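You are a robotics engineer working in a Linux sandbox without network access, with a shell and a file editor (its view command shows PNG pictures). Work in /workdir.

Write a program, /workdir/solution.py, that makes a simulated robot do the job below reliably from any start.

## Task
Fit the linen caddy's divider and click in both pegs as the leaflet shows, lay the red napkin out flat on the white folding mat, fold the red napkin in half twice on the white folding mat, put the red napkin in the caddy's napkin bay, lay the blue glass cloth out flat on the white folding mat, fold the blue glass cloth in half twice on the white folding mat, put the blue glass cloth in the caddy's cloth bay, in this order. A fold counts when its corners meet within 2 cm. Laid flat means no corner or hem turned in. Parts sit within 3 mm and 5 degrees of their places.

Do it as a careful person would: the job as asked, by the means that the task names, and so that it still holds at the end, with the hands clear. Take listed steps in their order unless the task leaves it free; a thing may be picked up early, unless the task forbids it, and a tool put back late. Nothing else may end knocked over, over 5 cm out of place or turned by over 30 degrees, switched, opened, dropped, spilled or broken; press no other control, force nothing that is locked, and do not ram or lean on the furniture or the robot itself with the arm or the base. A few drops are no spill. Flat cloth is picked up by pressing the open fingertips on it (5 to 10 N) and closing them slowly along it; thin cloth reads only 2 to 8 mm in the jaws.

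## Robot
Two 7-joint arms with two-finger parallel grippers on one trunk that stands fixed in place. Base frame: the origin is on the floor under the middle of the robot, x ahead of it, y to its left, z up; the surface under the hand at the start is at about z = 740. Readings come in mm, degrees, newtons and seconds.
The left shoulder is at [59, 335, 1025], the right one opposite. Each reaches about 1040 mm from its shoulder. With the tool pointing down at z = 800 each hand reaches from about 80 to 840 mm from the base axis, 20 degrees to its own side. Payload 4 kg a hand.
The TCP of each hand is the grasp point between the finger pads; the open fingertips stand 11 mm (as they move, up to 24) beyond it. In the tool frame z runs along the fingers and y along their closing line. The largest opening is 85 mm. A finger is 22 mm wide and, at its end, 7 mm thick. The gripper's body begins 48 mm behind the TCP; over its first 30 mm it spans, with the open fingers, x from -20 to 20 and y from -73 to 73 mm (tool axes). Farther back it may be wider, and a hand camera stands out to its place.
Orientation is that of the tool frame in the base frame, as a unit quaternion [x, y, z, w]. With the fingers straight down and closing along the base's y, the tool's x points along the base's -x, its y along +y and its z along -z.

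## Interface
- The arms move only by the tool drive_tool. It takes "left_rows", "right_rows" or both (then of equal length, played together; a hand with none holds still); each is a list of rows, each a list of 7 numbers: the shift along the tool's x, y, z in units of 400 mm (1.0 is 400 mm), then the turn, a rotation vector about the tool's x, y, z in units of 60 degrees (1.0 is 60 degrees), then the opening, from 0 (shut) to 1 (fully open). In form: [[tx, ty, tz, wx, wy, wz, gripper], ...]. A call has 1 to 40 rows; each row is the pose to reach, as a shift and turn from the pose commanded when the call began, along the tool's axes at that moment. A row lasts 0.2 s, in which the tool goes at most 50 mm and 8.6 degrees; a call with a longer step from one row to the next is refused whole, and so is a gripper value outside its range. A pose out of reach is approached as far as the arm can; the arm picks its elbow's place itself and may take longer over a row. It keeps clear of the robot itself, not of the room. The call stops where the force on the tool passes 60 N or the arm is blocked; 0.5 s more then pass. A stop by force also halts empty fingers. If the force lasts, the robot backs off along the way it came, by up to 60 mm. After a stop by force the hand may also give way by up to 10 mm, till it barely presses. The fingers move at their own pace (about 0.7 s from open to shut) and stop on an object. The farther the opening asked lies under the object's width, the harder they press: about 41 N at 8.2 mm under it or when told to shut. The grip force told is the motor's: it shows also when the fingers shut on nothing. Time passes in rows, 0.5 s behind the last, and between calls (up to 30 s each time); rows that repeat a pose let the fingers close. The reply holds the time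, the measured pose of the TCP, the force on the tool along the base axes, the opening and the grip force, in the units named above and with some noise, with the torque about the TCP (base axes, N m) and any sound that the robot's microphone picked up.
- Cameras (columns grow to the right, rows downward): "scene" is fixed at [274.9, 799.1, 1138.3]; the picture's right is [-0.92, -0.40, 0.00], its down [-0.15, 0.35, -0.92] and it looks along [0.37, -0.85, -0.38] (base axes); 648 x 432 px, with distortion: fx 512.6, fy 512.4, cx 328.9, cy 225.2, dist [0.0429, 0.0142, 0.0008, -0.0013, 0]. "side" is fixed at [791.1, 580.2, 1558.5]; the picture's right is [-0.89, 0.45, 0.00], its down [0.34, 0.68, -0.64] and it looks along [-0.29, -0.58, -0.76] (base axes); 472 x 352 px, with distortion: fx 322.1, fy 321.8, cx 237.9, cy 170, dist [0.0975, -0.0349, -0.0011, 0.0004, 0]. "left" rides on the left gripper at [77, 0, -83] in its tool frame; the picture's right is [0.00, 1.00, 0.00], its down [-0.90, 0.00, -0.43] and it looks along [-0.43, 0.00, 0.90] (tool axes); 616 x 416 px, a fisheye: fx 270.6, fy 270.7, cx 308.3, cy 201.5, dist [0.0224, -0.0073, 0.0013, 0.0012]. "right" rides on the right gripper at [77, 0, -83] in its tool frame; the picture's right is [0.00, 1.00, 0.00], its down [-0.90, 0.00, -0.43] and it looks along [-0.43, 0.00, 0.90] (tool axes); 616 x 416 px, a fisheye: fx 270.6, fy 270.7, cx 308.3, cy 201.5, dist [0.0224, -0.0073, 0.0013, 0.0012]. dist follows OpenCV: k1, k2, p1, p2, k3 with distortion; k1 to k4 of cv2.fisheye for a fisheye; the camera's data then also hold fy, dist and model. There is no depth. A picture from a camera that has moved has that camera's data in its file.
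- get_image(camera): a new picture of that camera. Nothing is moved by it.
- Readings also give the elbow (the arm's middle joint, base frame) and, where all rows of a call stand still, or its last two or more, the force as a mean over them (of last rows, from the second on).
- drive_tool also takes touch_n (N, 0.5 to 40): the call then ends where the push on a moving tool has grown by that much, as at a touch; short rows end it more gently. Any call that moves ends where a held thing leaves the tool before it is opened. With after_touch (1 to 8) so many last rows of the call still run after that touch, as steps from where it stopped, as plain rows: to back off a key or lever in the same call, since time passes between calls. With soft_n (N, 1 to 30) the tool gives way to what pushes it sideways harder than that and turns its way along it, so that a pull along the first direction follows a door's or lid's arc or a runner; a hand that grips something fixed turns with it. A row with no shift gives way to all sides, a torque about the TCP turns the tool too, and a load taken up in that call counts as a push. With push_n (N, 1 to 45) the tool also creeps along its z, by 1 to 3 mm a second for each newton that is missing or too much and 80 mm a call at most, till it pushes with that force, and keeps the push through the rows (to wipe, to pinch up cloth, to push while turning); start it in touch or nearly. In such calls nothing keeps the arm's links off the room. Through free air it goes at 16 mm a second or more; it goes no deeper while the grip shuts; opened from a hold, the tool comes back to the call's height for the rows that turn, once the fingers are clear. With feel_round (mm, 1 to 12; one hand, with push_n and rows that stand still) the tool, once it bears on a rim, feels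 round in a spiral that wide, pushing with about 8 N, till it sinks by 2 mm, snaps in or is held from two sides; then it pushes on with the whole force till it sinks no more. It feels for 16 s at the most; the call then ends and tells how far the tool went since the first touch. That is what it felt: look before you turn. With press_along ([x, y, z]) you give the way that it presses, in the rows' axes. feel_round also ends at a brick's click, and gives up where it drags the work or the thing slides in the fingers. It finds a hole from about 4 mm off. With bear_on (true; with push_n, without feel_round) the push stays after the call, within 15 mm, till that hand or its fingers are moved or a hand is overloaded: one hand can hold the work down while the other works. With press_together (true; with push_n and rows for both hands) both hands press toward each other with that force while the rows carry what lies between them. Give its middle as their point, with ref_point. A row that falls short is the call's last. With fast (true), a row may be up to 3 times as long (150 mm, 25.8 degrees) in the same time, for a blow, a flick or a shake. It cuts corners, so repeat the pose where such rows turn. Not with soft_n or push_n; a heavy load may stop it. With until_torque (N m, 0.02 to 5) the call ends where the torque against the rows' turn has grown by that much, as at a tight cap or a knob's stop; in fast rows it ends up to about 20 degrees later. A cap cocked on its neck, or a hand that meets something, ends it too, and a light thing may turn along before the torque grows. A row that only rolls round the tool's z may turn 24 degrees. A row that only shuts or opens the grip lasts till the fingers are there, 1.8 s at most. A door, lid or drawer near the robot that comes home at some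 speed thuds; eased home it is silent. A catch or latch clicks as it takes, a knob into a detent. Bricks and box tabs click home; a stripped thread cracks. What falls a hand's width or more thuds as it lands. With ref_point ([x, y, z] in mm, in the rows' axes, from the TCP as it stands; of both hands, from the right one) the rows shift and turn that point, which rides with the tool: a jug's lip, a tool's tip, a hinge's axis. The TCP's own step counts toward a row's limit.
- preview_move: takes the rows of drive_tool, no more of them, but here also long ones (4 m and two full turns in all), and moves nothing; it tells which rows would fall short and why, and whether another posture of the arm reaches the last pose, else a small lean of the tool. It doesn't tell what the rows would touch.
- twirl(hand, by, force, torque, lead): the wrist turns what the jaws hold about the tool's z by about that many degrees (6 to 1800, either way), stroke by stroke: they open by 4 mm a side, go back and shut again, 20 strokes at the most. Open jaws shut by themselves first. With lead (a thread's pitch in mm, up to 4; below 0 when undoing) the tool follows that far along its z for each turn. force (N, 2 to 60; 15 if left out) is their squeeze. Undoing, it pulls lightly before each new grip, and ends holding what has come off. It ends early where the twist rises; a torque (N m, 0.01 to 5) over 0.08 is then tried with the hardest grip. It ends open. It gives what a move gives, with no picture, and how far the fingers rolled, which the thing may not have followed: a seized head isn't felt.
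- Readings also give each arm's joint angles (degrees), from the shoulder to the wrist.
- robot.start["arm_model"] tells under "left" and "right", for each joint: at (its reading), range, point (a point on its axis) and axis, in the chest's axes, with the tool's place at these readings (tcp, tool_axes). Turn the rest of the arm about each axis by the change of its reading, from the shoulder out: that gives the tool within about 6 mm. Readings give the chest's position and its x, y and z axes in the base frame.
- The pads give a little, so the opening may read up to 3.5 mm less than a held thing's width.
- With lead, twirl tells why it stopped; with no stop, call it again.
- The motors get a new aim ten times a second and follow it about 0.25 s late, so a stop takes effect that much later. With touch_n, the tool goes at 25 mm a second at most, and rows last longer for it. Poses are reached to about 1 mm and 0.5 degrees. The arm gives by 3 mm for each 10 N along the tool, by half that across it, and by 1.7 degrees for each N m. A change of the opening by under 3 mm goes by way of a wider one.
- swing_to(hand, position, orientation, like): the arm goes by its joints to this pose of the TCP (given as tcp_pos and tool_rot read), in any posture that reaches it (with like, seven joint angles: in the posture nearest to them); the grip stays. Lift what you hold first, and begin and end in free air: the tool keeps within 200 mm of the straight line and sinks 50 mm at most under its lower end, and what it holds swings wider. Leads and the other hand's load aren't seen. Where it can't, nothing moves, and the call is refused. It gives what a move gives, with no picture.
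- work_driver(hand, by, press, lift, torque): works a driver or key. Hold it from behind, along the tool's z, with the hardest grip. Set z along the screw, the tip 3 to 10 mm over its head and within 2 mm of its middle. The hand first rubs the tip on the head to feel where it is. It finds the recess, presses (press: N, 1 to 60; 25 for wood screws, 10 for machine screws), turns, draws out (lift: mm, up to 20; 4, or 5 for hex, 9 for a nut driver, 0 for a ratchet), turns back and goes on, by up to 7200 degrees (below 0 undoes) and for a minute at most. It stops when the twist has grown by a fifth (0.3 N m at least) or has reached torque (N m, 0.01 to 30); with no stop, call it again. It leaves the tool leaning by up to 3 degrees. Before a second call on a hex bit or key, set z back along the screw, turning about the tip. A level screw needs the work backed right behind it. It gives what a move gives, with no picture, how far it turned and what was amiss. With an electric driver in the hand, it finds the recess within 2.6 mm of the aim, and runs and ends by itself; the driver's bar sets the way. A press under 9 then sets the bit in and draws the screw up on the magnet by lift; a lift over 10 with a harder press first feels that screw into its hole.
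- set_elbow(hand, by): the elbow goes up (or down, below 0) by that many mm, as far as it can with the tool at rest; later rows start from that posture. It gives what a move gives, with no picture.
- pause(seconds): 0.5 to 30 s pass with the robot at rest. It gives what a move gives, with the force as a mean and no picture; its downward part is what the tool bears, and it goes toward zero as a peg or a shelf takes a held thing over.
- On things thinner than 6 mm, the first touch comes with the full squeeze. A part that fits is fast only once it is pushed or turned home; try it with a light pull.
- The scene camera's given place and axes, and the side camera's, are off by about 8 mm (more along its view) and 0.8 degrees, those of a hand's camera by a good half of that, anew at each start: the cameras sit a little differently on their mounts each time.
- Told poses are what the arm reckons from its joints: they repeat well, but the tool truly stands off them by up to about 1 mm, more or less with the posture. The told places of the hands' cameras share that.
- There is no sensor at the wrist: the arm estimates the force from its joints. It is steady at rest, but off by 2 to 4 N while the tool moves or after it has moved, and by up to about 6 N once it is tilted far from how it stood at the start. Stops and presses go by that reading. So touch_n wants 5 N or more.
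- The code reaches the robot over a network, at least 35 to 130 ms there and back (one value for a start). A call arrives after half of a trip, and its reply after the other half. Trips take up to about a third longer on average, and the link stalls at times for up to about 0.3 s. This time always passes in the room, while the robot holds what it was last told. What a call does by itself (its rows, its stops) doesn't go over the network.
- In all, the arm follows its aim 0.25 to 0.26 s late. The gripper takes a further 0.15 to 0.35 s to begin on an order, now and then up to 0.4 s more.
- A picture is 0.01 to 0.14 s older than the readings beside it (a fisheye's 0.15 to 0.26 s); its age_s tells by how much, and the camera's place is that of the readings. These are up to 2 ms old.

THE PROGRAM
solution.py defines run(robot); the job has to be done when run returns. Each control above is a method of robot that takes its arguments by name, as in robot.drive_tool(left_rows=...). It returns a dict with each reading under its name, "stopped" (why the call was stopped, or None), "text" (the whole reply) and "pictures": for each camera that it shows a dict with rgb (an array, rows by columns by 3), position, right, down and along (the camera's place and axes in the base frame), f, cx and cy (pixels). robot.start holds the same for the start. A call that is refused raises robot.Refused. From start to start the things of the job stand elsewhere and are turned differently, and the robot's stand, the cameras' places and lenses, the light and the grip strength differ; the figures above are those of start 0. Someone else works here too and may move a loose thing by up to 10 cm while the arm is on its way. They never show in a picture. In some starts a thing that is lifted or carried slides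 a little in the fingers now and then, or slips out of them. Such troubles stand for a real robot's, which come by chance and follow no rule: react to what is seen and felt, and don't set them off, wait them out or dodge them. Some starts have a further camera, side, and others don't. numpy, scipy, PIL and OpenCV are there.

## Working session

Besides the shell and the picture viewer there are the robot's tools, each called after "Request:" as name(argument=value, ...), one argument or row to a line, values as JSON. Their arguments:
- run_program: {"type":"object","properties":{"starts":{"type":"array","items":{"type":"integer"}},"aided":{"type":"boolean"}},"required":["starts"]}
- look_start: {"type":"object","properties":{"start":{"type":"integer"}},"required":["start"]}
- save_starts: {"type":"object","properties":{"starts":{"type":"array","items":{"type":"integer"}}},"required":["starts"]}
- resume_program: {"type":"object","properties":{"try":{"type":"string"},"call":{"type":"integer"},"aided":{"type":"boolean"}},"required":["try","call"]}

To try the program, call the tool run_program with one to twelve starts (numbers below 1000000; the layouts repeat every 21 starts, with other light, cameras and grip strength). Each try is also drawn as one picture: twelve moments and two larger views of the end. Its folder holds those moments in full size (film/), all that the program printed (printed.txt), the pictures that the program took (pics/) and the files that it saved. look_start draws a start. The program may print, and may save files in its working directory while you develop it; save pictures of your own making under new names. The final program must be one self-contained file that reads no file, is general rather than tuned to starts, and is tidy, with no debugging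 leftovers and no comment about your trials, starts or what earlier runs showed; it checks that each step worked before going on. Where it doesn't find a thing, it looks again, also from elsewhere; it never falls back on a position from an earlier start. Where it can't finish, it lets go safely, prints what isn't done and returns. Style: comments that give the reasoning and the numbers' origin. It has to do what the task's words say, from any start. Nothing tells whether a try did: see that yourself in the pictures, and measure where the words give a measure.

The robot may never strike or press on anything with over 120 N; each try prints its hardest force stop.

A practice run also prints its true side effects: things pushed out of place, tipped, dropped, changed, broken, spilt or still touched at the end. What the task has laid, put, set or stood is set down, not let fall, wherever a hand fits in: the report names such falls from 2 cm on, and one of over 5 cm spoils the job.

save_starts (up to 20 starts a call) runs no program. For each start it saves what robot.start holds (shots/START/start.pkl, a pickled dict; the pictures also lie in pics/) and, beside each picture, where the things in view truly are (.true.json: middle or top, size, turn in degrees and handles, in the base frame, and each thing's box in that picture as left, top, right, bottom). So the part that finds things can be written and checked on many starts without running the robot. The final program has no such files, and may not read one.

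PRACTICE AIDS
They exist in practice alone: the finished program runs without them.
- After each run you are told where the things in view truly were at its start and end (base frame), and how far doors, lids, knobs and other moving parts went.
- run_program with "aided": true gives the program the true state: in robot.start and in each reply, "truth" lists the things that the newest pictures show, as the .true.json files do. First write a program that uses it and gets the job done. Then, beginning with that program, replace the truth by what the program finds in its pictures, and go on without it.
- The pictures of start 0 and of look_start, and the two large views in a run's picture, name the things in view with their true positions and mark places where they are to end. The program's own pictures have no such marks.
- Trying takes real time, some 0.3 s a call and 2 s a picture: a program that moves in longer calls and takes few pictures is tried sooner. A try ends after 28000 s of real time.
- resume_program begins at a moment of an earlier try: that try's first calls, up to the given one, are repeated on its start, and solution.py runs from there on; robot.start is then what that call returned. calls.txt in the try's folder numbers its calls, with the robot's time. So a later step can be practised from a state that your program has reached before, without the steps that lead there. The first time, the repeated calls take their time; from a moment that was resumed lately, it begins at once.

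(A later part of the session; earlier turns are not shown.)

```bash
cd /workdir && cat src/30_eyes.py src/40_find.py
```

```text
# ---------------------------------------------------------------- pictures

TABLE = 740.0  # height of the work surface, as the robot's description gives it


def camera_axes(cam):
    return np.array([cam['right'], cam['down'], cam['along']], float).T


def remounted(cam, error):
    """A picture's camera after a shift (mm) and a turn (degrees) in its own axes."""
    axes = camera_axes(cam)
    turned = axes @ Rotation.from_rotvec(np.radians(error[3:])).as_matrix()
    return dict(cam, position=cam['position'] + axes @ error[:3],
                right=turned[:, 0], down=turned[:, 1], along=turned[:, 2])


def free_pixels(cam, place, axes, opening):
    """The pixels of a hand's picture that lie inside the lens circle and show no gripper."""
    rows, columns = np.indices(cam['rgb'].shape[:2])
    free = (np.hypot(columns - cam['cx'], rows - cam['cy']) < 1.08 * cam['f']).astype(np.uint8)
    # Cross-sections (half width, inner y, outer y, z) of a finger and of the body, 2 mm too large.
    gap, tip = opening / 2, 26 - 13 * (opening / Robot.FULL) ** 3
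    pad = [(13, gap - 2, gap + 10, tip), (14, gap - 2, gap + 12, tip - 40)]
    links = [(19, gap - 4, gap + 24, tip - 40), (20, 0, 48 + gap / 2, -62)]
    body = [(39, 0, 48, -62), (42, 0, 76, -85)]
    for side in (1, -1):
        for part in (pad, links, body):
            ends = np.array([[(x, side * y, z) for x in (-half, half) for y in np.linspace(inner, outer, 5)]
                             for half, inner, outer, z in part])
            points = np.concatenate([ends[0] + (ends[1] - ends[0]) * s for s in np.linspace(0, 1, 5)])
            cv2.fillConvexPoly(free, cv2.convexHull(project(cam, points @ axes.T + place).astype(np.int32)), 0)
    return free


class TopView:
    """A picture redrawn as seen from straight above, true to scale on the level z."""

    def __init__(self, cam, centre, half, z, scale=1.0):
        self.cam, self.scale, self.z = cam, scale, z
        self.origin = np.array(centre[:2], float) - half
        steps = np.arange(0, 2 * half, scale)
        self.grid = np.stack(np.meshgrid(self.origin[0] + steps, self.origin[1] + steps, [z], indexing='ij'), -1)[:, :, 0]
        pixels = project(cam, self.grid).astype(np.float32)
        self.rgb = cv2.remap(cam['rgb'], pixels, None, cv2.INTER_LINEAR)
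        self.seen = cv2.remap(cam['free'], pixels, None, cv2.INTER_NEAREST) > 0

    def points(self, cells):
        """Base-frame points of cells given as OpenCV gives them (column, row)."""
        flat = self.origin + np.asarray(cells, float)[..., ::-1] * self.scale
        return np.concatenate([flat, np.full_like(flat[..., :1], self.z)], -1)

    def sample(self, values, points):
        cells = (np.asarray(points, float)[..., :2] - self.origin) / self.scale
        return ndimage.map_coordinates(values.astype(np.float32), np.moveaxis(cells, -1, 0), order=1, mode='nearest')


def mount_error(pictures, centre):
    """How a hand camera sits off its told place, from pictures of one scene out of several poses.

    The rays to a feature from two poses must meet."""
    sift, found = cv2.SIFT_create(contrastThreshold=0.012), []
    for cam in pictures:
        view = TopView(cam, centre, 450, TABLE + 10, 1.2)
        marks, looks = sift.detectAndCompute(cv2.cvtColor(view.rgb, cv2.COLOR_RGB2GRAY),
                                             ndimage.binary_erosion(view.seen, iterations=8).astype(np.uint8))
        if len(marks) > 1:
            found.append((cam, view.points([mark.pt for mark in marks]), looks))
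    pairs = []
    for (one, here, looks), (other, there, others) in itertools.combinations(found, 2):
        # Things on the table are under 60 mm high, so a true match is never far off in the top view.
        nearby = (np.linalg.norm(here[:, None] - there, axis=2) < 45).astype(np.uint8)
        matches = [m[0] for m in cv2.BFMatcher().knnMatch(looks, others, k=2, mask=nearby)
                   if len(m) == 2 and m[0].distance < min(0.75 * m[1].distance, 250)]
        if matches:
            pairs.append((one, project(one, here[[m.queryIdx for m in matches]]),
                          other, project(other, there[[m.trainIdx for m in matches]])))

    def misses(error):
        """By how many pixels each pair of rays fails to meet."""
        out = [np.zeros(0)]
        for one, here, other, there in pairs:
            one, other = remounted(one, error), remounted(other, error)
            a, b, base = rays(one, here), rays(other, there), unit(other['position'] - one['position'])
            out.append(one['f'] * np.cross(a, b) @ base / np.sqrt((np.cross(base, a) ** 2 + np.cross(base, b) ** 2).sum(1)))
        return np.concatenate(out)

    usual = np.array([4, 4, 7, 0.4, 0.4, 0.4])  # the description's figures for a hand camera
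    error = np.zeros(6)
    for limit in (10, 4, 2, 1.2):
        good = np.abs(misses(error)) < limit
        error = optimize.least_squares(lambda e: np.r_[misses(e)[good] / 0.4, e / usual], error, loss='soft_l1').x
    return error


def shaded(cam, tint):
    """Add maps that run from 0 to 1 for the colours of the job; they are NaN where nothing is seen.

    They rest on colour ratios, which shadows leave alone. Against the mat's white, log(r/g) and
    log(b/g) are about (0.17, -0.25) for wood, (0.8, 0) for the red things and (-0.4, 0.4) for the
    blue ones; the divider is neutral and half as bright as the mat."""
    rgb = cv2.GaussianBlur(cam['rgb'].astype(np.float32), (0, 0), 0.7) / tint + 6
    r, b = np.log(rgb[..., 0] / rgb[..., 1]), np.log(rgb[..., 2] / rgb[..., 1])
    light = rgb.max(2)
    neutral = np.clip(1.3 - np.hypot(r, b) / 0.2, 0, 1)
    sample = (cam['free'] > 0) & (neutral > 0.8) & (cam['rgb'].max(2) < 245)
    light /= max(np.percentile(light[sample], 80) if sample.any() else 0, np.median(light[cam['free'] > 0]))
    maps = {'red': (r + np.minimum(b, 0)) / 0.45, 'blue': np.minimum(2 * b, b - r) / 0.45, 'light': light / 2,
            'white': np.minimum(neutral, (light - 0.3) / 0.25),
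            'grey': np.minimum(neutral, np.minimum((0.75 - light) / 0.2, (light - 0.1) / 0.1))}
    return dict(cam, **{name: np.where(cam['free'] > 0, np.clip(values, 0, 1), np.nan).astype(np.float32)
                        for name, values in maps.items()})


def shown(cam, name, points):
    """One of the maps of shaded() at points of the base frame."""
    return ndimage.map_coordinates(cam[name], np.moveaxis(project(cam, points)[..., ::-1], -1, 0), order=1, cval=np.nan)


class Eyes:
    """The hand cameras, corrected for how they sit on their mounts and for their colour casts."""

    def __init__(self, bot):
        self.bot = bot
        self.error = {h: np.zeros(6) for h in HANDS}
        self.tint = {h: np.ones(3, np.float32) for h in HANDS}
        self.album = {h: [self.noted(h, bot.state['pictures'][h])] if h in bot.state['pictures'] else [] for h in HANDS}

    def noted(self, hand, cam):
        cam = {key: np.array(value) if isinstance(value, list) else value for key, value in cam.items()}
        return dict(cam, hand=hand, gripper=(self.bot.place(hand), self.bot.axes(hand), self.bot.opening(hand)))

    def masked(self, cam):
        return dict(cam, free=free_pixels(remounted(cam, self.error[cam['hand']]), *cam['gripper']))

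    def corrected(self, cam):
        return shaded(remounted(self.masked(cam), self.error[cam['hand']]), self.tint[cam['hand']])

    def learn_mount(self, hand, centre):
        self.error[hand] = mount_error([self.masked(cam) for cam in self.album[hand]], centre)
        print('mount', hand, self.error[hand].round(2))  #DEV

    def learn_tint(self, hand, mat):
        """The mat is white, so its colour in the pictures is the camera's cast."""
        points = mat + grid(np.arange(-120, 121, 12), np.arange(-120, 121, 12), 0)
        colours = []
        for cam in map(self.corrected, self.album[hand]):
            columns, rows = project(cam, points[shown(cam, 'white', points) > 0.3]).astype(int).T
            colours.append(cam['rgb'][rows, columns])
        colours = np.concatenate(colours)
        if len(colours) > 50:
            tint = np.median(colours / colours.mean(1, keepdims=True), 0)
            self.tint[hand] = tint.astype(np.float32)

    def look(self, hand, learn=None):
        """A new picture. With `learn` (the place looked at) it also serves to refine the mount."""
        cam = self.noted(hand, self.bot.picture(hand))
        if learn is not None and len(self.album[hand]) < 8:
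            self.album[hand].append(cam)
            self.learn_mount(hand, learn)
        return self.corrected(cam)

    def view(self, hand, target, height, yaws=None, back=0.0, learn=False):
        """Go where the target can be seen, and look. Two rows of rest outlast the picture's age."""
        self.bot.travel({hand: self.bot.viewing(hand, target, height, yaws, back)}, rest=2)
        return self.look(hand, target if learn else None)


# ---------------------------------------------------------------- finding rigid things
# A pose is (x, y, z, yaw, pitch, roll). All sizes were measured on the things themselves.

MAT_TOP = TABLE + 2
MAT_HALF = np.array([172.0, 175.0])
CADDY_FLOOR, CADDY_RIM = TABLE + 4, TABLE + 40
SOCKET_ALONG, SOCKET_ASIDE = 100.0, 110.7  # from the middle of the divider's slot
BAY_ALONG = 98.0
HOLDER_TOP = TABLE + 14
DIVIDER_OUTLINE = [(-94, -25), (94, -25), (94, 11), (30, 25), (-30, 25), (-94, 11)]
PEG_CIRCLES = np.array([(14, 11), (9, 11), (-6, 9), (-14, 4)], float)  # height and radius: cap, body, stem
PEG_LYING = 82.0  # on the rims of its cap and body a peg lies 8 degrees off level


def pose_axes(poses):
    return Rotation.from_euler('ZYX', np.asarray(poses)[..., 3:], degrees=True).as_matrix()


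def slab(outline, thickness, spacing):
    """A flat shape in its x-z plane, as a function from eye points to its silhouette and outward ways."""
    corners = np.insert(np.array(outline, float), 1, 0, axis=1)
    edges = np.roll(corners, -1, 0) - corners
    counts = np.ceil(np.linalg.norm(edges, axis=1) / spacing).astype(int)
    points = np.concatenate([c + e * (np.arange(n)[:, None] + 0.5) / n for c, e, n in zip(corners, edges, counts)])
    along = np.repeat(unit(edges), counts, 0)
    normal = np.array([0.0, 1.0, 0.0])

    def silhouette(eyes):
        outward = unit(np.cross(along, eyes[:, None] - points)) * -np.sign(eyes[:, None, 1:2])
        return points + np.sign(outward[..., 1:2]) * normal * thickness / 2, outward
    return silhouette


def peg_silhouette(eyes):
    """Like a slab's function: the peg's outermost point for each of 20 ways across the line of sight."""
    side = unit(np.cross(eyes, UP + 1e-6))[:, None]
    angles = (np.arange(20)[:, None] + 0.5) * np.pi / 10
    outward = np.cos(angles) * side + np.sin(angles) * np.cross(unit(eyes)[:, None], side)
    level = outward * [1, 1, 0]
    circle = PEG_CIRCLES[(np.stack([outward[..., 2], np.linalg.norm(level, axis=2)], -1) @ PEG_CIRCLES.T).argmax(2)]
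    return circle[..., :1] * UP + circle[..., 1:] * unit(level), outward


MAT_SHAPE = slab(MAT_HALF * [(-1, -1), (1, -1), (1, 1), (-1, 1)], 0, 30)
DIVIDER_SHAPE = slab(DIVIDER_OUTLINE, 4, 12)


def contrast(shape, pictures, colour, poses, gap):
    """For each pose, how much more of a colour lies `gap` mm inside the silhouette than outside it."""
    poses = np.atleast_2d(poses)
    axes, steps = pose_axes(poses), []
    for cam in pictures:
        points, outward = shape(np.einsum('hij,hi->hj', axes, cam['position'] - poses[:, :3]))
        inner, outer = (shown(cam, colour, poses[:, None, :3] + (points + s * outward) @ axes.transpose(0, 2, 1))
                        for s in (-gap, gap))
        steps.append(inner - outer)
    steps = np.concatenate(steps, 1)
    # A silhouette that is mostly hidden or out of view must not pass as a good one.
    return np.nansum(steps, 1) / np.maximum(np.isfinite(steps).sum(1), 0.7 * steps.shape[1] / len(pictures) ** 0.5)


def fitted(shape, pictures, colour, seeds, spread, keep=1):
    """The pose of best contrast and that contrast, by an ever narrower random search from the best seeds."""
    seeds, rng, fits = np.array(seeds, float), np.random.default_rng(0), []
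    scores = np.concatenate([contrast(shape, pictures, colour, part, 6)
                             for part in np.array_split(seeds, len(seeds) // 4000 + 1)])
    for pose in seeds[np.argsort(-scores)[:keep]]:
        width = np.array(spread, float)
        for gap in np.geomspace(6, 1.5, 12):
            trials = pose + width * rng.standard_normal((160, 6))
            best = trials[np.argsort(-contrast(shape, pictures, colour, trials, gap))[:16]]
            pose, width = best.mean(0), 0.65 * best.std(0) + 0.35 * width
        fits.append((pose, contrast(shape, pictures, colour, pose, 2.5)[0]))
    return max(fits, key=lambda fit: fit[1])


def find_mat(pictures):
    seeds = grid(np.arange(300, 760, 10), np.arange(-350, 200, 10), MAT_TOP, np.arange(-24, 25, 6), 0, 90)
    pose, score = fitted(MAT_SHAPE, pictures, 'white', seeds, (6, 6, 0, 3, 0, 0), keep=3)
    print('mat', pose.round(1), round(score, 2))  #DEV
    return pose if score > 0.3 else None


def spots(cam, colour, centre, half, z, radius, hollow):
    """Places where a round patch of a colour (`hollow`: one with a dark hole) shows on a level, best first."""
    places = TopView(cam, centre, half, z, 1.0).grid
    values, light = np.nan_to_num(shown(cam, colour, places)), np.nan_to_num(shown(cam, 'light', places))

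    def ring(image, inner, outer):
        distance = np.hypot(*np.indices((51, 51)) - 25)
        weights = (np.clip(outer - distance + 0.5, 0, 1) - np.clip(inner - distance + 0.5, 0, 1) * (inner > 0)).astype(np.float32)
        return cv2.filter2D(image, -1, weights / weights.sum())
    if hollow:
        score = ring(values, radius + 2, radius + 5) ** 2 * (1 - ring(light, 0, radius) / (ring(light, radius, radius + 4) + 0.01))
    else:
        score = ring(values, 0, radius) - ring(values, radius + 8, radius + 14)
    found = []
    for row, column in np.argwhere((score == ndimage.maximum_filter(score, 21)) & (score > 0.2))[:200]:
        weights = np.clip(score - 0.8 * score[row, column], 0, None)[max(row - 5, 0):row + 6, max(column - 5, 0):column + 6]
        near = places[max(row - 5, 0):row + 6, max(column - 5, 0):column + 6]
        found.append((float(score[row, column]), np.tensordot(weights / weights.sum(), near, 2)))
    return sorted(found, key=lambda spot: -spot[0])[:12]


class Caddy:
    """The caddy's frame, from its red and blue socket. x runs from red to blue, y toward the sockets."""

    def __init__(self, red, blue):
        self.x = unit(at(blue - red, 0))
        self.y = np.cross(UP, self.x)
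        self.middle = at((red + blue) / 2 - SOCKET_ASIDE * self.y, CADDY_FLOOR)

    def socket(self, colour):
        return at(self.middle + SOCKET_ASIDE * self.y + self.x * SOCKET_ALONG * (1 if colour == 'blue' else -1), CADDY_RIM)

    def bay(self, colour):
        """Napkins go beside the red socket and cloths beside the blue one, as the floor's lettering says."""
        return self.middle + self.x * BAY_ALONG * (1 if colour == 'blue' else -1)

    def local(self, points):
        return (np.asarray(points) - self.middle) @ np.array([self.x, self.y, UP]).T

    def obstacles(self):
        corners = [self.middle + 194.5 * a * self.x + 97.5 * b * self.y for a, b in ((-1, -1), (1, -1), (1, 1), (-1, 1))]
        return [(corners[k - 1], corners[k], 2, CADDY_RIM) for k in range(4)] + [
            (self.middle - 94 * self.y, self.middle + 94 * self.y, 3, CADDY_FLOOR + 50)] + [
            (self.socket(colour), self.socket(colour), 15, CADDY_RIM + 20) for colour in ('red', 'blue')]


def find_caddy(pictures, centre, half, pegged=()):
    """The best red and blue pair at the sockets' spacing. Open sockets show a hole, pegged ones a cap."""
    pairs = []
    for cam in pictures:
        found = [spots(cam, colour, centre, half, *((CADDY_RIM + 12, 11, False) if colour in pegged else (CADDY_RIM, 4.5, True)))
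                 for colour in ('red', 'blue')]
        for (one, red), (other, blue) in itertools.product(*found):
            miss = abs(np.linalg.norm((blue - red)[:2]) - 2 * SOCKET_ALONG)
            if miss < (12 if pegged else 6):
                pairs.append((min(one, other) - miss / 50, red, blue))
    if not pairs:
        return None
    score, red, blue = max(pairs, key=lambda pair: pair[0])
    print('sockets', round(score, 2), red.round(1), blue.round(1), len(pairs))  #DEV
    return Caddy(red, blue)


def find_divider(pictures, centre, half):
    """The divider standing on its holder, somewhere around a point."""
    steps = np.arange(-half, half + 1, 7)
    seeds = grid(centre[0] + steps, centre[1] + steps, HOLDER_TOP + 25, np.arange(58, 123, 8), 0, 0)
    pose, score = fitted(DIVIDER_SHAPE, pictures, 'grey', seeds, (5, 5, 0, 4, 0, 0), keep=4)
    print('divider', pose.round(1), round(score, 2))  #DEV
    return pose if score > 0.3 else None


def fit_peg(pictures, colour, point, floor=MAT_TOP - 1):
    """A peg near a point: on its stem, on its cap or on its side. Standing wins a near tie."""
    rise = 3.0 if len(pictures) > 1 else 0.0
    fits = [fitted(peg_silhouette, pictures, colour, grid(point[0] + np.arange(-12, 13, 4), point[1] + np.arange(-12, 13, 4),
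                                                          floor + height, yaws, pitch, 0), (3, 3, rise, swing, 0, 0), keep)
            for height, pitch, yaws, swing, keep in ((14, 0, 0, 0, 1), (14, 180, 0, 0, 1),
                                                     (9.7, PEG_LYING, np.arange(0, 360, 30), 15, 3))]
    print('  peg', colour, [(f[0][:5].round().tolist(), round(f[1], 2)) for f in fits])  #DEV
    return max(fits, key=lambda fit: fit[1] + 0.03 * (fit[0][4] == 0))


def find_peg(pictures, colour, centre, half, caddy):
    """The loose peg of a colour. Print, sockets and cloth don't keep a peg's silhouette from all sides."""
    def crowded(place):
        around = place + np.array([radius * heading(a) for radius in (30, 40) for a in range(0, 360, 15)])
        return np.median([np.mean(shown(cam, colour, around) > 0.5) for cam in pictures
                          if shown(cam, colour, place[None])[0] > 0.5] or [1]) > 0.15

    places = []
    for _, place in sorted((spot for cam in pictures for spot in spots(cam, colour, centre, half, TABLE + 17, 9, False)),
                           key=lambda spot: -spot[0]):
        if all(np.linalg.norm((place - other)[:2]) > 22 for other in places + [caddy.socket(colour)]) and not crowded(place):
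            places.append(place)
    fits = [fit_peg(pictures, colour, place) for place in places[:4]]
    pose, score = max(fits, key=lambda fit: fit[1], default=(None, 0))
    return pose if score > 0.45 else None
```

```bash
cd /workdir && cat src/50_bench.py src/60_parts.py
```

```text
# ---------------------------------------------------------------- the workplace

class Bench:
    """The robot, its cameras and what is known of the table."""

    def __init__(self, robot):
        self.bot = Robot(robot)
        self.eyes = Eyes(self.bot)
        self.mat = None  # the middle of its top
        self.mat_axes = None
        self.caddy = None
        self.pegged = []  # the colours of the pegs that are in
        self.holder = []  # as obstacles
        self.overview = []

    def survey(self):
        """Look over the table from three sides with each hand: it shows the things and calibrates the cameras."""
        bot, eyes = self.bot, self.eyes
        posts = {'left': np.array([480.0, 200, 1010]), 'right': np.array([480.0, -230, 1010])}
        for hand in HANDS:
            # The arms may start wound up; a swing brings each into the elbow-up posture.
            if not bot.swing(hand, posts[hand], tool(0, 15)):
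                bot.travel({hand: (posts[hand], tool(0, 15), None)})
        bot.go({h: [(None, None, 0)] for h in HANDS}, rest=3)
        bot.empty = {h: bot.opening(h) for h in HANDS}
        print('empty', bot.empty)  #DEV
        for yaw, lean in ((80, 40), (-80, 40), (0, 15)):
            bot.go({h: [(posts[h], tool(yaw, lean), bot.FULL)] for h in HANDS}, rest=2)
            for hand in HANDS:
                eyes.album[hand].append(eyes.noted(hand, bot.picture(hand)))
        for hand in HANDS:
            eyes.learn_mount(hand, posts[hand])
        taken = eyes.album['left'][-3:] + eyes.album['right'][-3:]
        mat = find_mat([eyes.corrected(cam) for cam in taken[1:4] + taken[5:]])
        if mat is None:
            raise Setback('the mat is not to be seen')
        self.mat, self.mat_axes = mat[:3], turn(UP, mat[3])
        for hand in HANDS:
            eyes.learn_tint(hand, self.mat)
        self.overview = [eyes.corrected(cam) for cam in taken]
        self.caddy = find_caddy(self.overview, self.mat + [0, 200, 0], 450)
        if self.caddy is None:
            self.search_caddy()

    def alone(self, hand):
        """Park the other hand."""
        other = HANDS[hand == 'left']
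        if np.linalg.norm(self.bot.place(other) - self.bot.parked(other)[0]) > 20:
            self.bot.travel({other: self.bot.parked(other)})

    def search_caddy(self):
        self.alone('left')
        for along, aside in ((0, 380), (200, 380), (-120, 380), (0, 200)):
            target = self.mat + [along, aside, 0]
            self.caddy = find_caddy([self.eyes.view('left', target, 330)], target, 350, self.pegged)
            if self.caddy:
                return
        raise Setback("the caddy's sockets are not to be seen")

    def measure_caddy(self):
        """Look straight down on the sockets. Returns the picture."""
        for _ in range(2):
            target = (self.caddy.socket('red') + self.caddy.socket('blue')) / 2
            cam = self.eyes.view('left', target, 220, yaws=bearing(self.caddy.x) + np.array([90, -90]), learn=True)
            found = find_caddy([cam], target, 250, self.pegged)
            if found:
                self.caddy = found
                return cam
            self.search_caddy()
        raise Setback("the caddy's sockets are not to be seen")

    def obstacles(self):
        return self.caddy.obstacles() + self.holder

    def on_mat(self, x, y, z=MAT_TOP):
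        return at(self.mat + self.mat_axes @ [x, y, 0], z)

    def floor(self, point):
        """The height of what a thing at this place lies on."""
        if np.all(np.abs(self.caddy.local(point)[:2]) < [194, 97]):
            return CADDY_FLOOR
        return MAT_TOP if np.all(np.abs((point - self.mat) @ self.mat_axes)[:2] < MAT_HALF) else TABLE


# ---------------------------------------------------------------- divider

def locate_divider(bench):
    """The divider's pose from close by."""
    eyes = bench.eyes
    rough = find_divider(bench.overview, bench.on_mat(230, 0), 160)
    if rough is None:
        raise Setback('the divider is not to be seen')
    cam = eyes.view('right', rough[:3], 190, yaws=[rough[3] - 90], back=120, learn=True)
    pose = find_divider([cam], rough, 110)
    if pose is None:
        raise Setback('the divider is not where it was')
    return pose


def take_divider(bench, pose):
    """Grip the standing divider by the middle of its arch. Returns its pose in the tool frame."""
    bot, arm, caddy = bench.bot, bench.bot.arm['right'], bench.caddy

    def hand_at(middle, yaw, lean, pitch=0):
        # The fingers reach 20 mm down the plate, whose top is 25 mm above its middle.
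        axes = turn(heading(yaw), -pitch) @ tool(yaw, lean)
        return middle + 5 * UP - TIP * axes[:, 2], axes

    def merit(lean, pitch):
        seat = caddy.middle + 25 * UP
        slack = min(arm.slack(*hand_at(middle + rise * UP, yaw, lean, p)) for rise in (0, 55)
                    for middle, yaw, p in ((pose[:3], pose[3], pitch), (seat, bearing(caddy.y), 0)))
        return min(slack, 5) - 0.02 * abs(lean - 15) - 0.6 * pitch

    # Leaning along the plate is free. Pitching rocks the holder, so it is only for a far-off divider.
    lean, pitch = max(itertools.product(range(0, 46, 5), range(13)), key=lambda option: merit(*option))
    print('divider lean', lean, 'pitch', pitch)  #DEV
    place, axes = hand_at(pose[:3], pose[3], lean, pitch)
    bot.travel({'right': (place + 45 * UP, axes, 30)}, rest=2)
    found, score = fitted(DIVIDER_SHAPE, [bench.eyes.look('right')], 'grey', [pose], (3, 0, 0, 1, 0, 0))
    print('hover', found.round(1), round(score, 2))  #DEV
    if score < 0.25:
        raise Setback('the divider is not where it was')
    bot.go({'right': [(place, axes, 30)] * 2 + [(place, axes, 0)]}, step=25, rest=3)
    if not 2 < bot.opening('right') < 7:
        raise Setback('the fingers missed the divider')
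    bot.move('right', place + 30 * UP, step=12)
    upright = hand_at(pose[:3], pose[3], lean)
    return upright[1].T @ (pose[:3] - upright[0]), upright[1].T @ pose_axes(pose)


def insert_divider(bench, hand, offset, turned):
    """Lower the held divider into the slot; `offset` and `turned` are its pose in the tool frame."""
    bot = bench.bot

    def hand_at(height):
        caddy = bench.caddy
        axes = np.array([caddy.y, -caddy.x, UP]).T @ turned.T
        return caddy.middle + (25 + height) * UP - axes @ offset, axes

    # The rim is 36 mm over the floor; 18 mm more clear it even if the plate has turned in the fingers.
    place, axes = hand_at(54)
    bot.go({hand: [(at(bot.place(hand), place[2]), None, None), (place, axes, None)]}, step=35, rest=2)
    seen = find_caddy([bench.eyes.look(hand, learn=bench.caddy.middle)], bench.caddy.middle, 300)
    if seen:
        # This hand's own view is the better one across the slot, the view from above along it.
        shift = bench.caddy.local(seen.middle)
        print('slot shift', shift.round(1))  #DEV
        if abs(shift[1]) < 6:
            seen.middle -= 0.7 * shift[1] * seen.y
        bench.caddy = seen
    bot.move(hand, *hand_at(42), step=20, rest=1)
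    seat = hand_at(0)[0]
    for _ in range(3):
        bot.move(hand, at(bot.place(hand), seat[2] - 4), step=5, touch_n=10)
        print('divider down to', (bot.place(hand) - seat).round(1))  #DEV
        if bot.place(hand)[2] < seat[2] + 4:
            break
        bot.push(hand, 12, feel_round=4)
        print('divider felt to', (bot.place(hand) - seat).round(1), bot.state['stopped'])  #DEV
        if bot.place(hand)[2] < seat[2] + 4:
            break
    bot.move(hand, opening=25, rest=1)
    bot.move(hand, bot.place(hand) + 50 * UP)


def fit_divider(bench):
    bench.alone('left')
    bench.measure_caddy()
    bench.alone('right')
    pose = locate_divider(bench)
    along, behind = heading(pose[3]), heading(pose[3] - 90)
    bench.holder = [(pose[:3] - 17 * behind - 75 * along, pose[:3] - 17 * behind + 75 * along, 35, HOLDER_TOP),
                    (pose[:3] - 78 * along, pose[:3] + 78 * along, 12, HOLDER_TOP + 14)]
    insert_divider(bench, 'right', *take_divider(bench, pose))


# ---------------------------------------------------------------- pegs

PEG_SEAT = CADDY_RIM + 17.5  # height of the middle of a seated peg's cap


def peg_grip(bench, pose, socket, obstacles):
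    """The hand, its pose on the peg's cap, and its axes at the socket with the peg upright."""
    axis = pose_axes(pose)[:, 2]
    cap, floor = pose[:3] + 11.5 * axis, bench.floor(pose[:3])
    # The fingers close across the peg's axis, so a turn about the closing line stands it up.
    ways = [(yaw, 0) for yaw in range(0, 360, 15)] if pose[4] == 0 else [
        (bearing(-axis), pose[4]), (bearing(axis), -pose[4])]
    options = []
    for hand, arm in bench.bot.arm.items():
        def merit(place, yaw, lean):
            aside = abs(wrap(yaw - bearing(arm.outward(place))))
            slack = min(arm.slack(place + rise * UP, tool(yaw, lean)) for rise in (0, 55))
            return min(slack, 20) - 0.03 * aside - 0.05 * abs(lean - 15) - 0.3 * max(0, -lean - 30, lean - 40)

        ends = {}
        for (yaw, tilt), lean in itertools.product(ways, range(-45, 56, 5)):
            axes, last = tool(yaw, lean), lean - tilt
            if not -45 <= last <= 55:
                continue
            # The cap sits 10 mm up the pads, unless that would put a finger's corner into the table.
            tips = cap + 10.5 * axes[:, 2]
            place = at(tips, max(tips[2], floor + 2 + 11 * abs(axes[2, 0]))) - TIP * axes[:, 2]
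            if last not in ends:
                ends[last] = max((merit(at(socket, PEG_SEAT) - 13 * tool(y, last)[:, 2], y, last), y) for y in range(0, 360, 20))
            score = merit(place, yaw, lean) + ends[last][0]
            options.append((score, hand, place, axes, tool(ends[last][1], last)))
    options.sort(key=lambda option: -option[0])
    return max(options[:150], key=lambda o: o[0] + 3 * min(clearance(o[2], o[3], 38, obstacles), 6))[1:]


def locate_peg(bench, colour):
    """The peg's pose from close by, and the hand that looked."""
    centre = bench.on_mat(100, 50)
    pose = find_peg(bench.overview, colour, centre, 450, bench.caddy)
    searches = [('right', 200, -100), ('left', 250, 120), ('right', -50, -100), ('left', 30, 330)]
    while True:
        if pose is not None:
            hand = peg_grip(bench, pose, bench.caddy.socket(colour), [])[0]
            bench.alone(hand)
            way = bearing(bench.bot.arm[hand].outward(pose[:3]))
            pictures = [bench.eyes.view(hand, pose[:3], 190, yaws=way + side * np.array([35, 20, 50, 80]), back=70) for side in (1, -1)]
            pose = find_peg(pictures, colour, pose, 130, bench.caddy)
            if pose is not None:
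                return pose
        if not searches:
            raise Setback('the %s peg is not to be seen' % colour)
        hand, x, y = searches.pop(0)
        bench.alone(hand)
        pose = find_peg([bench.eyes.view(hand, bench.on_mat(x, y), 300)], colour, bench.on_mat(x, y), 300, bench.caddy)


def press_peg(bench, hand, cap):
    """Press a peg home and square with the shut fingertips. Returns the height of its top."""
    bot = bench.bot
    place, axes = bot.arm[hand].easy(at(cap, PEG_SEAT + 2.5), yaw_and_lean(bot.axes(hand))[0], TIP)
    # Of leaning fingertips only the lower edge touches.
    edge = TIP * axes[:, 2] - np.clip(axes[2, 0] / 0.1, -1, 1) * 11 * axes[:, 0]
    place = at(cap, PEG_SEAT + 2.5) - edge
    bot.go({hand: [(bot.place(hand) + 35 * UP, None, None), (place + 25 * UP, axes, 0), (place + 12 * UP, axes, 0)]}, rest=2)
    bot.move(hand, place - 8 * UP, step=4, touch_n=18)
    height = (bot.place(hand) + edge)[2]
    bot.move(hand, place + 30 * UP)
    return height


def fit_peg_home(bench, colour):
    bot = bench.bot
    bench.alone('left')
    bench.measure_caddy()
    pose = locate_peg(bench, colour)
    print('PEG', colour, pose.round(1))  #DEV
    socket = bench.caddy.socket(colour)
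    hand, place, axes, last = peg_grip(bench, pose, socket, bench.obstacles())
    print(hand, 'pick', yaw_and_lean(axes), 'end', yaw_and_lean(last))  #DEV
    bench.alone(hand)
    offset = axes.T @ (pose[:3] + 11.5 * pose_axes(pose)[:, 2] - place)
    bot.travel({hand: (place + 45 * UP, axes, 38)})
    bot.go({hand: [(place, axes, 38)] * 2 + [(place, axes, 0)]}, step=25, rest=3)
    if not 16 < bot.opening(hand) < 25:
        raise Setback('the fingers missed the %s peg' % colour)
    seat = at(socket, PEG_SEAT) - last @ offset
    # 45 mm over its seat the stem clears the divider and the other peg.
    bot.go({hand: [(at(place, seat[2] + 45), None, None), (seat + 45 * UP, last, None), (seat + 12 * UP, last, None)]},
           step=35, rest=2)
    probe(bench, colour, 'above')  #DEV
    reply = bot.push(hand, 20, feel_round=5)
    print('peg', (bot.place(hand) - seat).round(1), reply.get('heard'), reply['stopped'])  #DEV
    cap = bot.place(hand) + bot.axes(hand) @ offset
    bot.move(hand, opening=38, rest=1)
    probe(bench, colour, 'released')  #DEV
    print('pressed', press_peg(bench, hand, cap), bot.state.get('heard'))  #DEV
    probe(bench, colour, 'pressed')  #DEV
    bench.pegged.append(colour)
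```

```bash
cd /workdir && cat src/70_outline.py src/75_hands.py
```

```text
# ---------------------------------------------------------------- seeing cloth

CLOTH_SIDES = {'red': np.array([290.0, 290.0]), 'blue': np.array([263.0, 303.0])}  # measured lying flat

Vertex = collections.namedtuple('Vertex', 'index point inward angle')


class Outline:
    """A cloth's outline from above: points 2 mm apart, counter-clockwise."""

    def __init__(self, rim, whole):
        self.whole = whole
        flat = rim[:, :2].astype(np.float32)
        if cv2.contourArea(flat, oriented=True) < 0:
            rim = rim[::-1]
        run = np.r_[0, np.cumsum(length(np.diff(rim, axis=0, append=rim[:1])))]
        self.rim = np.stack([np.interp(np.arange(0, run[-1], 2), run[:-1], values, period=run[-1]) for values in rim.T], -1)
        self.area = cv2.contourArea(flat)
        box = cv2.boxPoints(cv2.minAreaRect(flat))
        self.box = np.insert(box if cv2.contourArea(box, oriented=True) > 0 else box[::-1], 2, rim[0, 2], axis=1).astype(float)
        self.middle = self.box.mean(0)

    def vertices(self):
        """The convex bends of the outline, judged over 24 mm each way."""
        before, after = (np.roll(self.rim, shift, 0) - self.rim for shift in (12, -12))
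        angles = np.where(np.cross(after, before)[:, 2] > 0, angle(before, after), 180)
        return [Vertex(k, self.rim[k], unit(unit(before[k]) + unit(after[k])), angles[k])
                for k in np.flatnonzero((angles == ndimage.minimum_filter1d(angles, 21, mode='wrap')) & (angles < 150))]

    def stretch(self, first, last):
        return np.roll(self.rim, -first, 0)[:(last - first) % len(self.rim) + 1]

    def waviness(self, first, last):
        """How far the outline between two of its points strays from the straight line."""
        part = self.stretch(first, last)
        return length(np.cross(part - part[0], unit(part[-1] - part[0]))).max()

    def corners(self):
        """The four corners of a flat cloth, and how far short of each it ends.

        A corner is where its two hems would meet. Hems bow by 10 mm, so each is followed only near
        the corner, yet beyond the 25 mm that a pinched tip spoils."""
        def meeting(one, other):
            lines = []
            for part in (one, other):
                dx, dy, x, y = cv2.fitLine(part[:, :2].astype(np.float32), cv2.DIST_HUBER, 2, 0.01, 0.01).ravel()
                lines.append((dy, -dx, dx * y - dy * x))
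            meet = np.cross(*lines)
            return at(meet / (meet[2] + 1e-9), self.box[0, 2])

        found = []
        for corner in self.box:
            rim = np.roll(self.rim, -int(length(self.rim - corner).argmin()), 0)
            point = meeting(rim[14:48], rim[-48:-14])
            found.append(point if length(point - corner) < 45 and angle(rim[40] - rim[14], rim[-40] - rim[-14]) < 115 else corner)
        return np.array(found), np.array([length(self.rim - corner).min() for corner in found])

    def nearest(self, point):
        return int(length(self.rim - point).argmin())


def outline_in(cam, colour, centre, allowed, z=MAT_TOP + 2):
    """The largest patch of a colour where `allowed` holds, or None if it is too small for a cloth."""
    view = TopView(cam, centre, 330, z)
    patch = ((np.nan_to_num(shown(cam, colour, view.grid)) > 0.5) & allowed(view.grid)).astype(np.uint8)
    # The glass cloth's white stripes are 6 mm wide.
    patch = cv2.morphologyEx(patch, cv2.MORPH_CLOSE, cv2.getStructuringElement(cv2.MORPH_ELLIPSE, (13, 13)))
    patch = cv2.morphologyEx(patch, cv2.MORPH_OPEN, np.ones((3, 3)))
    rim = max(cv2.findContours(patch, cv2.RETR_EXTERNAL, cv2.CHAIN_APPROX_NONE)[0], key=cv2.contourArea, default=None)
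    if rim is None or cv2.contourArea(rim) < 4000:
        return None
    columns, rows = rim[:, 0].T
    whole = ndimage.binary_erosion(view.seen, iterations=4)[rows, columns].all()
    return Outline(ndimage.gaussian_filter1d(view.points(rim[:, 0]), 1.5, axis=0, mode='wrap'), whole)


def see_cloth(bench, colour, around):
    """The cloth's outline from straight above. It is sought around a point first, then all over the table."""
    bot = bench.bot

    def on_table(points):
        # The floor tiles, which are red too, show beyond the table's edge, 25 mm before the mat.
        x, y, _ = np.moveaxis((points - bench.mat) @ bench.mat_axes, -1, 0)
        for p in MASKS: x = np.where(length((points - p)[..., :2]) < 22, 999, x)  #DEV
        return (x > -MAT_HALF[0] - 22) & (x < 330) & (bench.caddy.local(points)[..., 1] < 95)

    for target in [around] + [bench.on_mat(x, y) for x, y in ((0, -350), (0, 0), (30, 290), (50, -620))]:
        for height in (420, 470, 500):
            hand = 'right' if target[1] < 130 else 'left'
            other = HANDS[hand == 'left']
            bot.travel({hand: bot.viewing(hand, target, height), other: bot.parked(other)}, rest=2)
            cam = bench.eyes.look(hand)
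            outline = outline_in(cam, colour, target, on_table)
            sketch(bench, colour, cam, outline, target)  #DEV
            if outline is None:
                break
            if outline.whole and length((outline.middle - target)[:2]) < 130:
                return outline
            target = outline.middle
        else:
            return outline
    raise Setback('the %s cloth is not to be seen' % colour)


# ---------------------------------------------------------------- handling cloth

# A point of a hand's course. `tips` are places for the fingertips' lowest point, all with the same
# tool axes. The fingers close along `way`. `pitch` puts the wrist ahead along the way and `roll` to
# the left of it; each degree that reach takes from the pitch costs `firm`.
Station = collections.namedtuple('Station', 'tips way pitch firm opening roll care', defaults=(0, 0, 0))
# A pinch: the outer finger lands `outside` an edge and the inner one `width` mm farther `inward`.
# Of that width the outer finger covers `sweep`. It is lower by `drop`, which lets it scrape the mat.
# A leaning fingertip scrapes with one corner only, so each square degree of lean costs `care`.
Grip = collections.namedtuple('Grip', 'edge inward width outside sweep drop care')

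WIPE = 38.0
LEANS = np.arange(-44, 45, 4.0)


def edge_grip(bench, edge, inward, width, outside=6, drop=2.2):
    """A pinch on the cloth's edge. The wider it is, the better it holds and the more it kinks the cloth.

    The inner finger holds the cloth still and the outer one sweeps, but only as far as the mat's
    edge if it lands beside the mat: it would catch on that step."""
    steps = np.arange(0, width + 1, 2.0)
    ends = edge + (steps[:, None, None] - outside) * inward + np.outer([-11, 11], np.cross(UP, inward))
    inside = (MAT_HALF - np.abs((ends - bench.mat) @ bench.mat_axes)[..., :2]).min(2).max(1)
    catches = inside[0] < 2 and inside.max() > -2
    return Grip(edge, inward, width, outside, steps[np.argmax(inside > -4)] if catches else width, drop,
                np.interp(width, (44, 52), (0.15, 0.03)))


def anchor(grip):
    """Where the fingers meet."""
    return grip.edge + (grip.sweep - grip.outside) * grip.inward


def pinch_station(bench, grip):
    outer, inner = (grip.edge + (along - grip.outside) * grip.inward for along in (0, grip.width))
    drop = grip.drop + bench.floor(inner) - bench.floor(outer)
    return Station([at((outer + inner) / 2, bench.floor(outer))], grip.inward, -np.degrees(drop / grip.width), 4, grip.width, 0, grip.care)


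def release_station(tips, way, pitch=15, wipe=WIPE):
    """Pinched cloth stands upright in the jaws; pitched ahead, it falls forward when they open."""
    return Station([tips, tips + wipe * way], way, pitch, 0.6, 16)


def hand_options(bench, hand, course, facing, liked):
    """For each lean about the closing line that the hand may grip with: its cost and the poses along a course.

    `liked` is the lean of a grip that is already made."""
    arm, every = bench.bot.arm[hand], np.arange(len(LEANS))
    gripping = LEANS if liked is None else np.full(len(LEANS), liked)
    total, chosen, wound = (0.4 * np.abs(gripping) + course[0].care * gripping ** 2) * (liked is None), [], None
    for tips, way, pitch, firm, opening, roll, _ in course:
        # Only in free air may the hand roll otherwise than wished.
        changes, rolls = grid(np.arange(-60, 61, 5) if firm < 1 else [0],
                              roll + np.arange(-45, 46, 15) if firm < 0.3 else [roll]).T
        axes = turn(np.cross(UP, way), pitch + changes) @ tool(bearing(way) + 90 * facing, LEANS[:, None] - facing * rolls)
        offsets = -TIP * axes[..., 2] + (np.abs(axes[..., 2, :2]) @ [11, opening / 2 + 4])[..., None] * UP
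        cost = firm * np.abs(changes) + 0.12 * np.abs(rolls - roll)
        for point in tips:
            cost = cost + np.interp(arm.slack(point + offsets, axes), (-300, 6, 60), (900, 1, 0))
            if point[2] < CADDY_FLOOR + 70:
                cost = cost + 8 * np.maximum(4 - clearance(point + offsets, axes, opening, bench.obstacles()), 0)
        # A change of lean twists the cloth in the jaws, and the last joint can't pass from one of its ends to the other.
        twist = np.abs(LEANS - gripping[:, None])[..., None]
        cost = cost + (1e3 * twist if firm >= 1 else firm * (0.2 * twist + 0.012 * twist ** 2))
        last_joint = arm.wrist(tips[0] + offsets, axes)[3]
        cost = cost + np.interp(np.abs(last_joint), (110, 135, 160), (0, 2, 15))
        if wound is not None:
            cost = cost + np.maximum(np.abs(last_joint - wound[:, None, None]) - 100, 0)
        if not chosen and liked is not None:
            cost = cost + 1e3 * (every[:, None] != every)[..., None]
        best = np.unravel_index(cost.reshape(len(LEANS), -1).argmin(1), last_joint.shape)
        total, wound = total + cost[(every, *best)], last_joint[best]
        chosen.append([(tips[0] + offset, rot, None) for offset, rot in zip(offsets[best], axes[best])])
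    return list(zip(total, zip(*chosen)))


def plan(bench, courses, facings=None, leans=None):
    """The cheapest poses along one or two hands' courses that keep the arms apart, and their cost.

    A facing is 1 for the camera left of the way and -1 for right."""
    options = [sorted((option for facing in ((1, -1) if facings is None else facings[hand])
                       for option in hand_options(bench, hand, course, facing, leans[hand] if leans else None)),
                      key=lambda option: option[0])[:20] for hand, course in courses.items()]
    for choice in sorted(itertools.product(*options), key=lambda choice: sum(cost for cost, _ in choice)):
        poses = {hand: list(option[1]) for hand, option in zip(courses, choice)}
        if len(poses) == 1 or all(bench.bot.gap(*pair) > 28 for pair in zip(poses['left'], poses['right'])):
            return sum(cost for cost, _ in choice), poses
    return np.inf, None


def lean_of(axes):
    return np.degrees(np.arcsin(axes[2, 0]))


def facing_of(axes, way):
    return 1 if np.cross(way, axes[:, 0])[2] > 0 else -1


def facing_away(grips):
    """Facings that keep two hands' cameras on their outer sides."""
    middle = np.mean([anchor(grip) for grip in grips.values()], 0)
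    return {h: (1 if np.cross(grip.inward, anchor(grip) - middle)[2] > 0 else -1,) for h, grip in grips.items()}


def hover(bench, grips, poses):
    """Go above the first poses of the courses, and tell whether the robot finds all of them in reach."""
    bot = bench.bot
    for hand in set(HANDS) - set(grips):
        bench.alone(HANDS[hand == 'left'])
    # Hands that work side by side turn into their poses farther apart.
    middle = np.mean([poses[h][0][0] for h in grips], 0)
    aside = {h: unit(poses[h][0][0] - middle) * max(110 - length(poses[h][0][0] - middle), 0) for h in grips}
    bot.travel({h: (poses[h][0][0] + aside[h] + 60 * UP, poses[h][0][1], grip.width) for h, grip in grips.items()})
    bot.go({h: [(poses[h][0][0] + 35 * UP, None, None)] for h in grips}, step=30, rest=1)
    bot.raise_elbows(grips)
    joints(bench, 'hover')  #DEV
    return bot.reaches(poses)


def first_in_reach(bench, options):
    """Hover for the cheapest of (cost, grips, poses, ...) that the robot can carry out, and return it."""
    for option in sorted(options, key=lambda option: option[0])[:4]:
        if option[0] < 150 and hover(bench, *option[1:3]):
            return option
    raise Setback('the arms would not reach')


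def pinch(bench, grips, poses, tries=3):
    """Press the open fingertips down and close them slowly, then lift a little to see that they hold."""
    bot = bench.bot
    for attempt in range(tries):
        # A miss has pushed the edge in, so the next try is wider on that side.
        widths = {h: min(grip.width + P['wider'] * attempt, bot.FULL) for h, grip in grips.items()}
        sweeps = {h: (2 * grip.sweep / grip.width - 1) * grip.inward for h, grip in grips.items()}
        bot.go({h: [(poses[h][0][0] + 0.4 * (widths[h] - grip.width) * sweeps[h] + rise * UP, poses[h][0][1], widths[h])
                    for rise in (22, 22, 22, 4)[0 if attempt else 2:]] for h, grip in grips.items()}, step=30, rest=1)
        first = dict(widths)  #DEV
        for _ in range(3):
            # A row that only shuts would last till the fingers are there, hence the 0.3 mm to and fro.
            widths = {h: bot.opening(h) for h in grips}
            shares = np.r_[0, 0, np.linspace(0, 1, 3 + int(max(widths.values()) / 5)), 1]
            if not bot.drive({h: [(bot.place(h) + 0.42 * widths[h] * share * sweeps[h] + 0.3 * (k % 2) * grip.inward,
                                   bot.axes(h), widths[h] * (1 - share)) for k, share in enumerate(shares)]
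                              for h, grip in grips.items()}, push_n=P['press'])['stopped']:
                break
        # The first 4 mm only take the push off, which lets the jaws finish closing.
        bot.drive({h: [(bot.place(h) + rise * UP + (rise - 4) / 2 * sweeps[h], bot.axes(h), 0) for rise in (4, 5, 12, 19, 19)] for h in grips})
        print('  pinched', [(h[0], 'W%d' % first[h], 'lean%d' % lean_of(bot.axes(h)), bot.opening(h)) for h in grips], in_jaws(bench, grips))  #DEV
        # Jaws that stay over 14 mm apart have caught on something hard.
        grips = {h: grip for h, grip in grips.items() if not bot.holding(h, 1.15) or bot.opening(h) > 14}
        if not grips:
            return
    raise Setback('the fingers missed the cloth')


def room_ahead(bench, place, axes, opening, way, wanted):
    """How much of a wanted way a hand can go before it comes within 3 mm of the caddy or the holder."""
    steps = np.arange(0, wanted + 1, 2.0)
    blocked = clearance(place + steps[:, None] * way, axes, opening, bench.obstacles()) < 3
    return steps[max(blocked.argmax() - 1, 0)] if blocked.any() else wanted


def release(bench, ways, wipe=WIPE):
    """Open while moving on, so that the rear finger stays behind the cloth and then strokes it down."""
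    bot = bench.bot
    starts = {h: bot.place(h) for h in ways}
    room = {h: room_ahead(bench, starts[h], bot.axes(h), 16, way, wipe) for h, way in ways.items()}
    bot.drive({h: [(starts[h] + min(ahead, room[h]) * way, bot.axes(h), 16) for ahead in (0, 1, 3, 5, 6, 6)] for h, way in ways.items()})
    bot.go({h: [(starts[h] + room[h] * way + rise * UP, None, None) for rise in (0, 30)] for h, way in ways.items()}, step=12)


def lay_hem(bench, ways):
    """Let go of a hem that stands in the jaws, and turn it down.

    The rear finger follows the hem's own arc: a level stroke would drag the cloth along."""
    bot = bench.bot
    starts = {h: bot.place(h) for h in ways}
    room = {h: room_ahead(bench, starts[h] - 3 * UP, bot.axes(h), 14, way, 24) for h, way in ways.items()}
    arc = (0, 0), (1, 0), (3, 0), (5, 0), (5, 0), (5, 7), (5, 14), (12, 13), (18, 9), (22, 3), (24, -2), (24, -3), (24, -3), (24, 8), (24, 35)
    print('  room', room)  #DEV
    bot.drive({h: [(starts[h] + min(ahead, room[h]) * way + rise * UP, bot.axes(h), 14) for ahead, rise in arc] for h, way in ways.items()})


def smoothing_station(bench, pin, outward, pitch):
    return Station([at(pin + along * outward, bench.floor(pin) + 1.5) for along in (4, 35)], outward, -pitch, 4, 70, 0, 0.03)


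def smooth(bench, pins, pitch=1.2):
    """Hold the cloth down with one finger and sweep the other one outward over it, by opening the jaws.

    That turns down what stands up, opens what is turned in on top and draws out ridges, all without
    shifting the cloth. `pins` lists (where the holding finger goes, the way outward); two hands
    work at a time where they can."""
    bot, pins = bench.bot, list(pins)

    def pose(hand, opening, rise):
        station, axes = stations[hand], poses[hand][0][1]
        across = axes[:, 1] * np.sign(axes[:, 1] @ station.way)
        return (station.tips[0] + (opening / 2 - 4) * across - finger_reach(opening) * axes[:, 2]
                + (11 * abs(axes[2, 0]) + rise) * UP, axes)

    while pins:
        options = []
        for shares in [{h: 0} for h in HANDS] + [dict(zip(HANDS, pair)) for k in range(1, len(pins)) for pair in ((0, k), (k, 0))]:
            if len(shares) == 1 or (pins[shares['left']][0] - pins[shares['right']][0])[1] > 120:
                stations = {h: smoothing_station(bench, *pins[k], pitch) for h, k in shares.items()}
                cost, poses = plan(bench, {h: [station] for h, station in stations.items()})
                options.append((cost - 12 * len(shares), shares, stations, poses))
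        cost, shares, stations, poses = min(options, key=lambda option: option[0])
        pins = [pin for k, pin in enumerate(pins) if k not in shares.values()]
        if cost > 60:
            print('  smooth skipped', round(cost))  #DEV
            continue
        bot.travel({h: (*pose(h, 8, 30), 8) if h in shares else bot.parked(h) for h in HANDS}, level=830)
        bot.go({h: [(*pose(h, 8, 4), 8)] for h in shares}, step=25, rest=1)
        # The fingers begin a row later than the arm, so they are told a row earlier.
        openings = np.r_[8, 8, 8, np.linspace(8, 70, 13), 70, 70]
        bot.drive({h: [(*pose(h, before, 4 - 0.3 * (k % 2)), opening) for k, (before, opening) in enumerate(zip(openings, openings[1:]))]
                   for h in shares}, push_n=P['ironF'])
        print('  smoothed', round(cost), [(h[0], 'lean%d' % lean_of(bot.axes(h)), 'z%.1f' % (bot.place(h) - pose(h, 70, 0)[0])[2], bot.opening(h), bot.force(h).round().tolist()) for h in shares], bot.state['stopped'] or '')  #DEV
        bot.go({h: [(bot.place(h) + 30 * UP, None, None)] for h in shares}, step=25)


def drag(bench, hand):
    """Let the cloth hang from one hand and lay it out toward the right, so that a corner trails on the mat."""
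    bot = bench.bot
    start, end = bench.on_mat(10, 135), bench.on_mat(P['drag_x'], -215)
    way = unit(end - start)
    # The longest hang is the diagonal, 420 mm.
    course = [Station([start + (end - start) * share + rise * UP], way, 10, 0.1)
              for share, rise in ((0, 420), (0.05, 330), (0.45, 150), (0.86, 45))]
    poses = plan(bench, {hand: course + [release_station(end + 6 * UP, way, 25)]}, leans={hand: 0})[1][hand]
    bot.travel({hand: poses[0]}, rest=2, level=1020)
    bot.raise_elbows([hand])
    bot.go({hand: poses[1:]}, step=35)
    head = bot.tips(hand)
    release(bench, {hand: way})
    return head, way


def put_down(bench):
    """After a setback: lay down whatever cloth is still held, and lift the hands clear."""
    bot = bench.bot
    high = [h for h in HANDS if bot.holding(h) and bot.tips(h)[2] > CADDY_RIM + 30]
    try:
        if len(high) == 2:
            # The plain way for two hands: ahead and down as far as they get, without turning.
            shift = bench.on_mat(110, -20, MAT_TOP + 25) - (bot.tips('left') + bot.tips('right')) / 2
            bot.drive({h: bot.between(bot.pose(h), (bot.place(h) + shift, bot.axes(h), 0), 16) for h in HANDS})
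            high = [h for h in HANDS if bot.tips(h)[2] > CADDY_RIM + 30][-1:]
        free = [h for h in HANDS if h not in high]
        bot.go({h: [(None, None, max(bot.asked[h], 25))] for h in free}, rest=3)
        bot.travel({h: bot.parked(h) for h in free})
        for hand in high:
            drag(bench, hand)
    except Setback as trouble:
        print('  put_down:', trouble)  #DEV
        for hand in HANDS:
            if bot.holding(hand):
                place, axes, _ = bot.pose(hand)
                level = CADDY_RIM + 60 if clearance(at(place, MAT_TOP + 45), axes, 30, bench.obstacles()) < 5 else MAT_TOP + 45
                bot.drive({hand: bot.between(bot.pose(hand), (at(place, level), axes, 0), 14)})
            bot.drive({hand: [(bot.place(hand) + rise * UP, bot.axes(hand), 40) for rise in (0, 0, 0, 30, 60)]})
```

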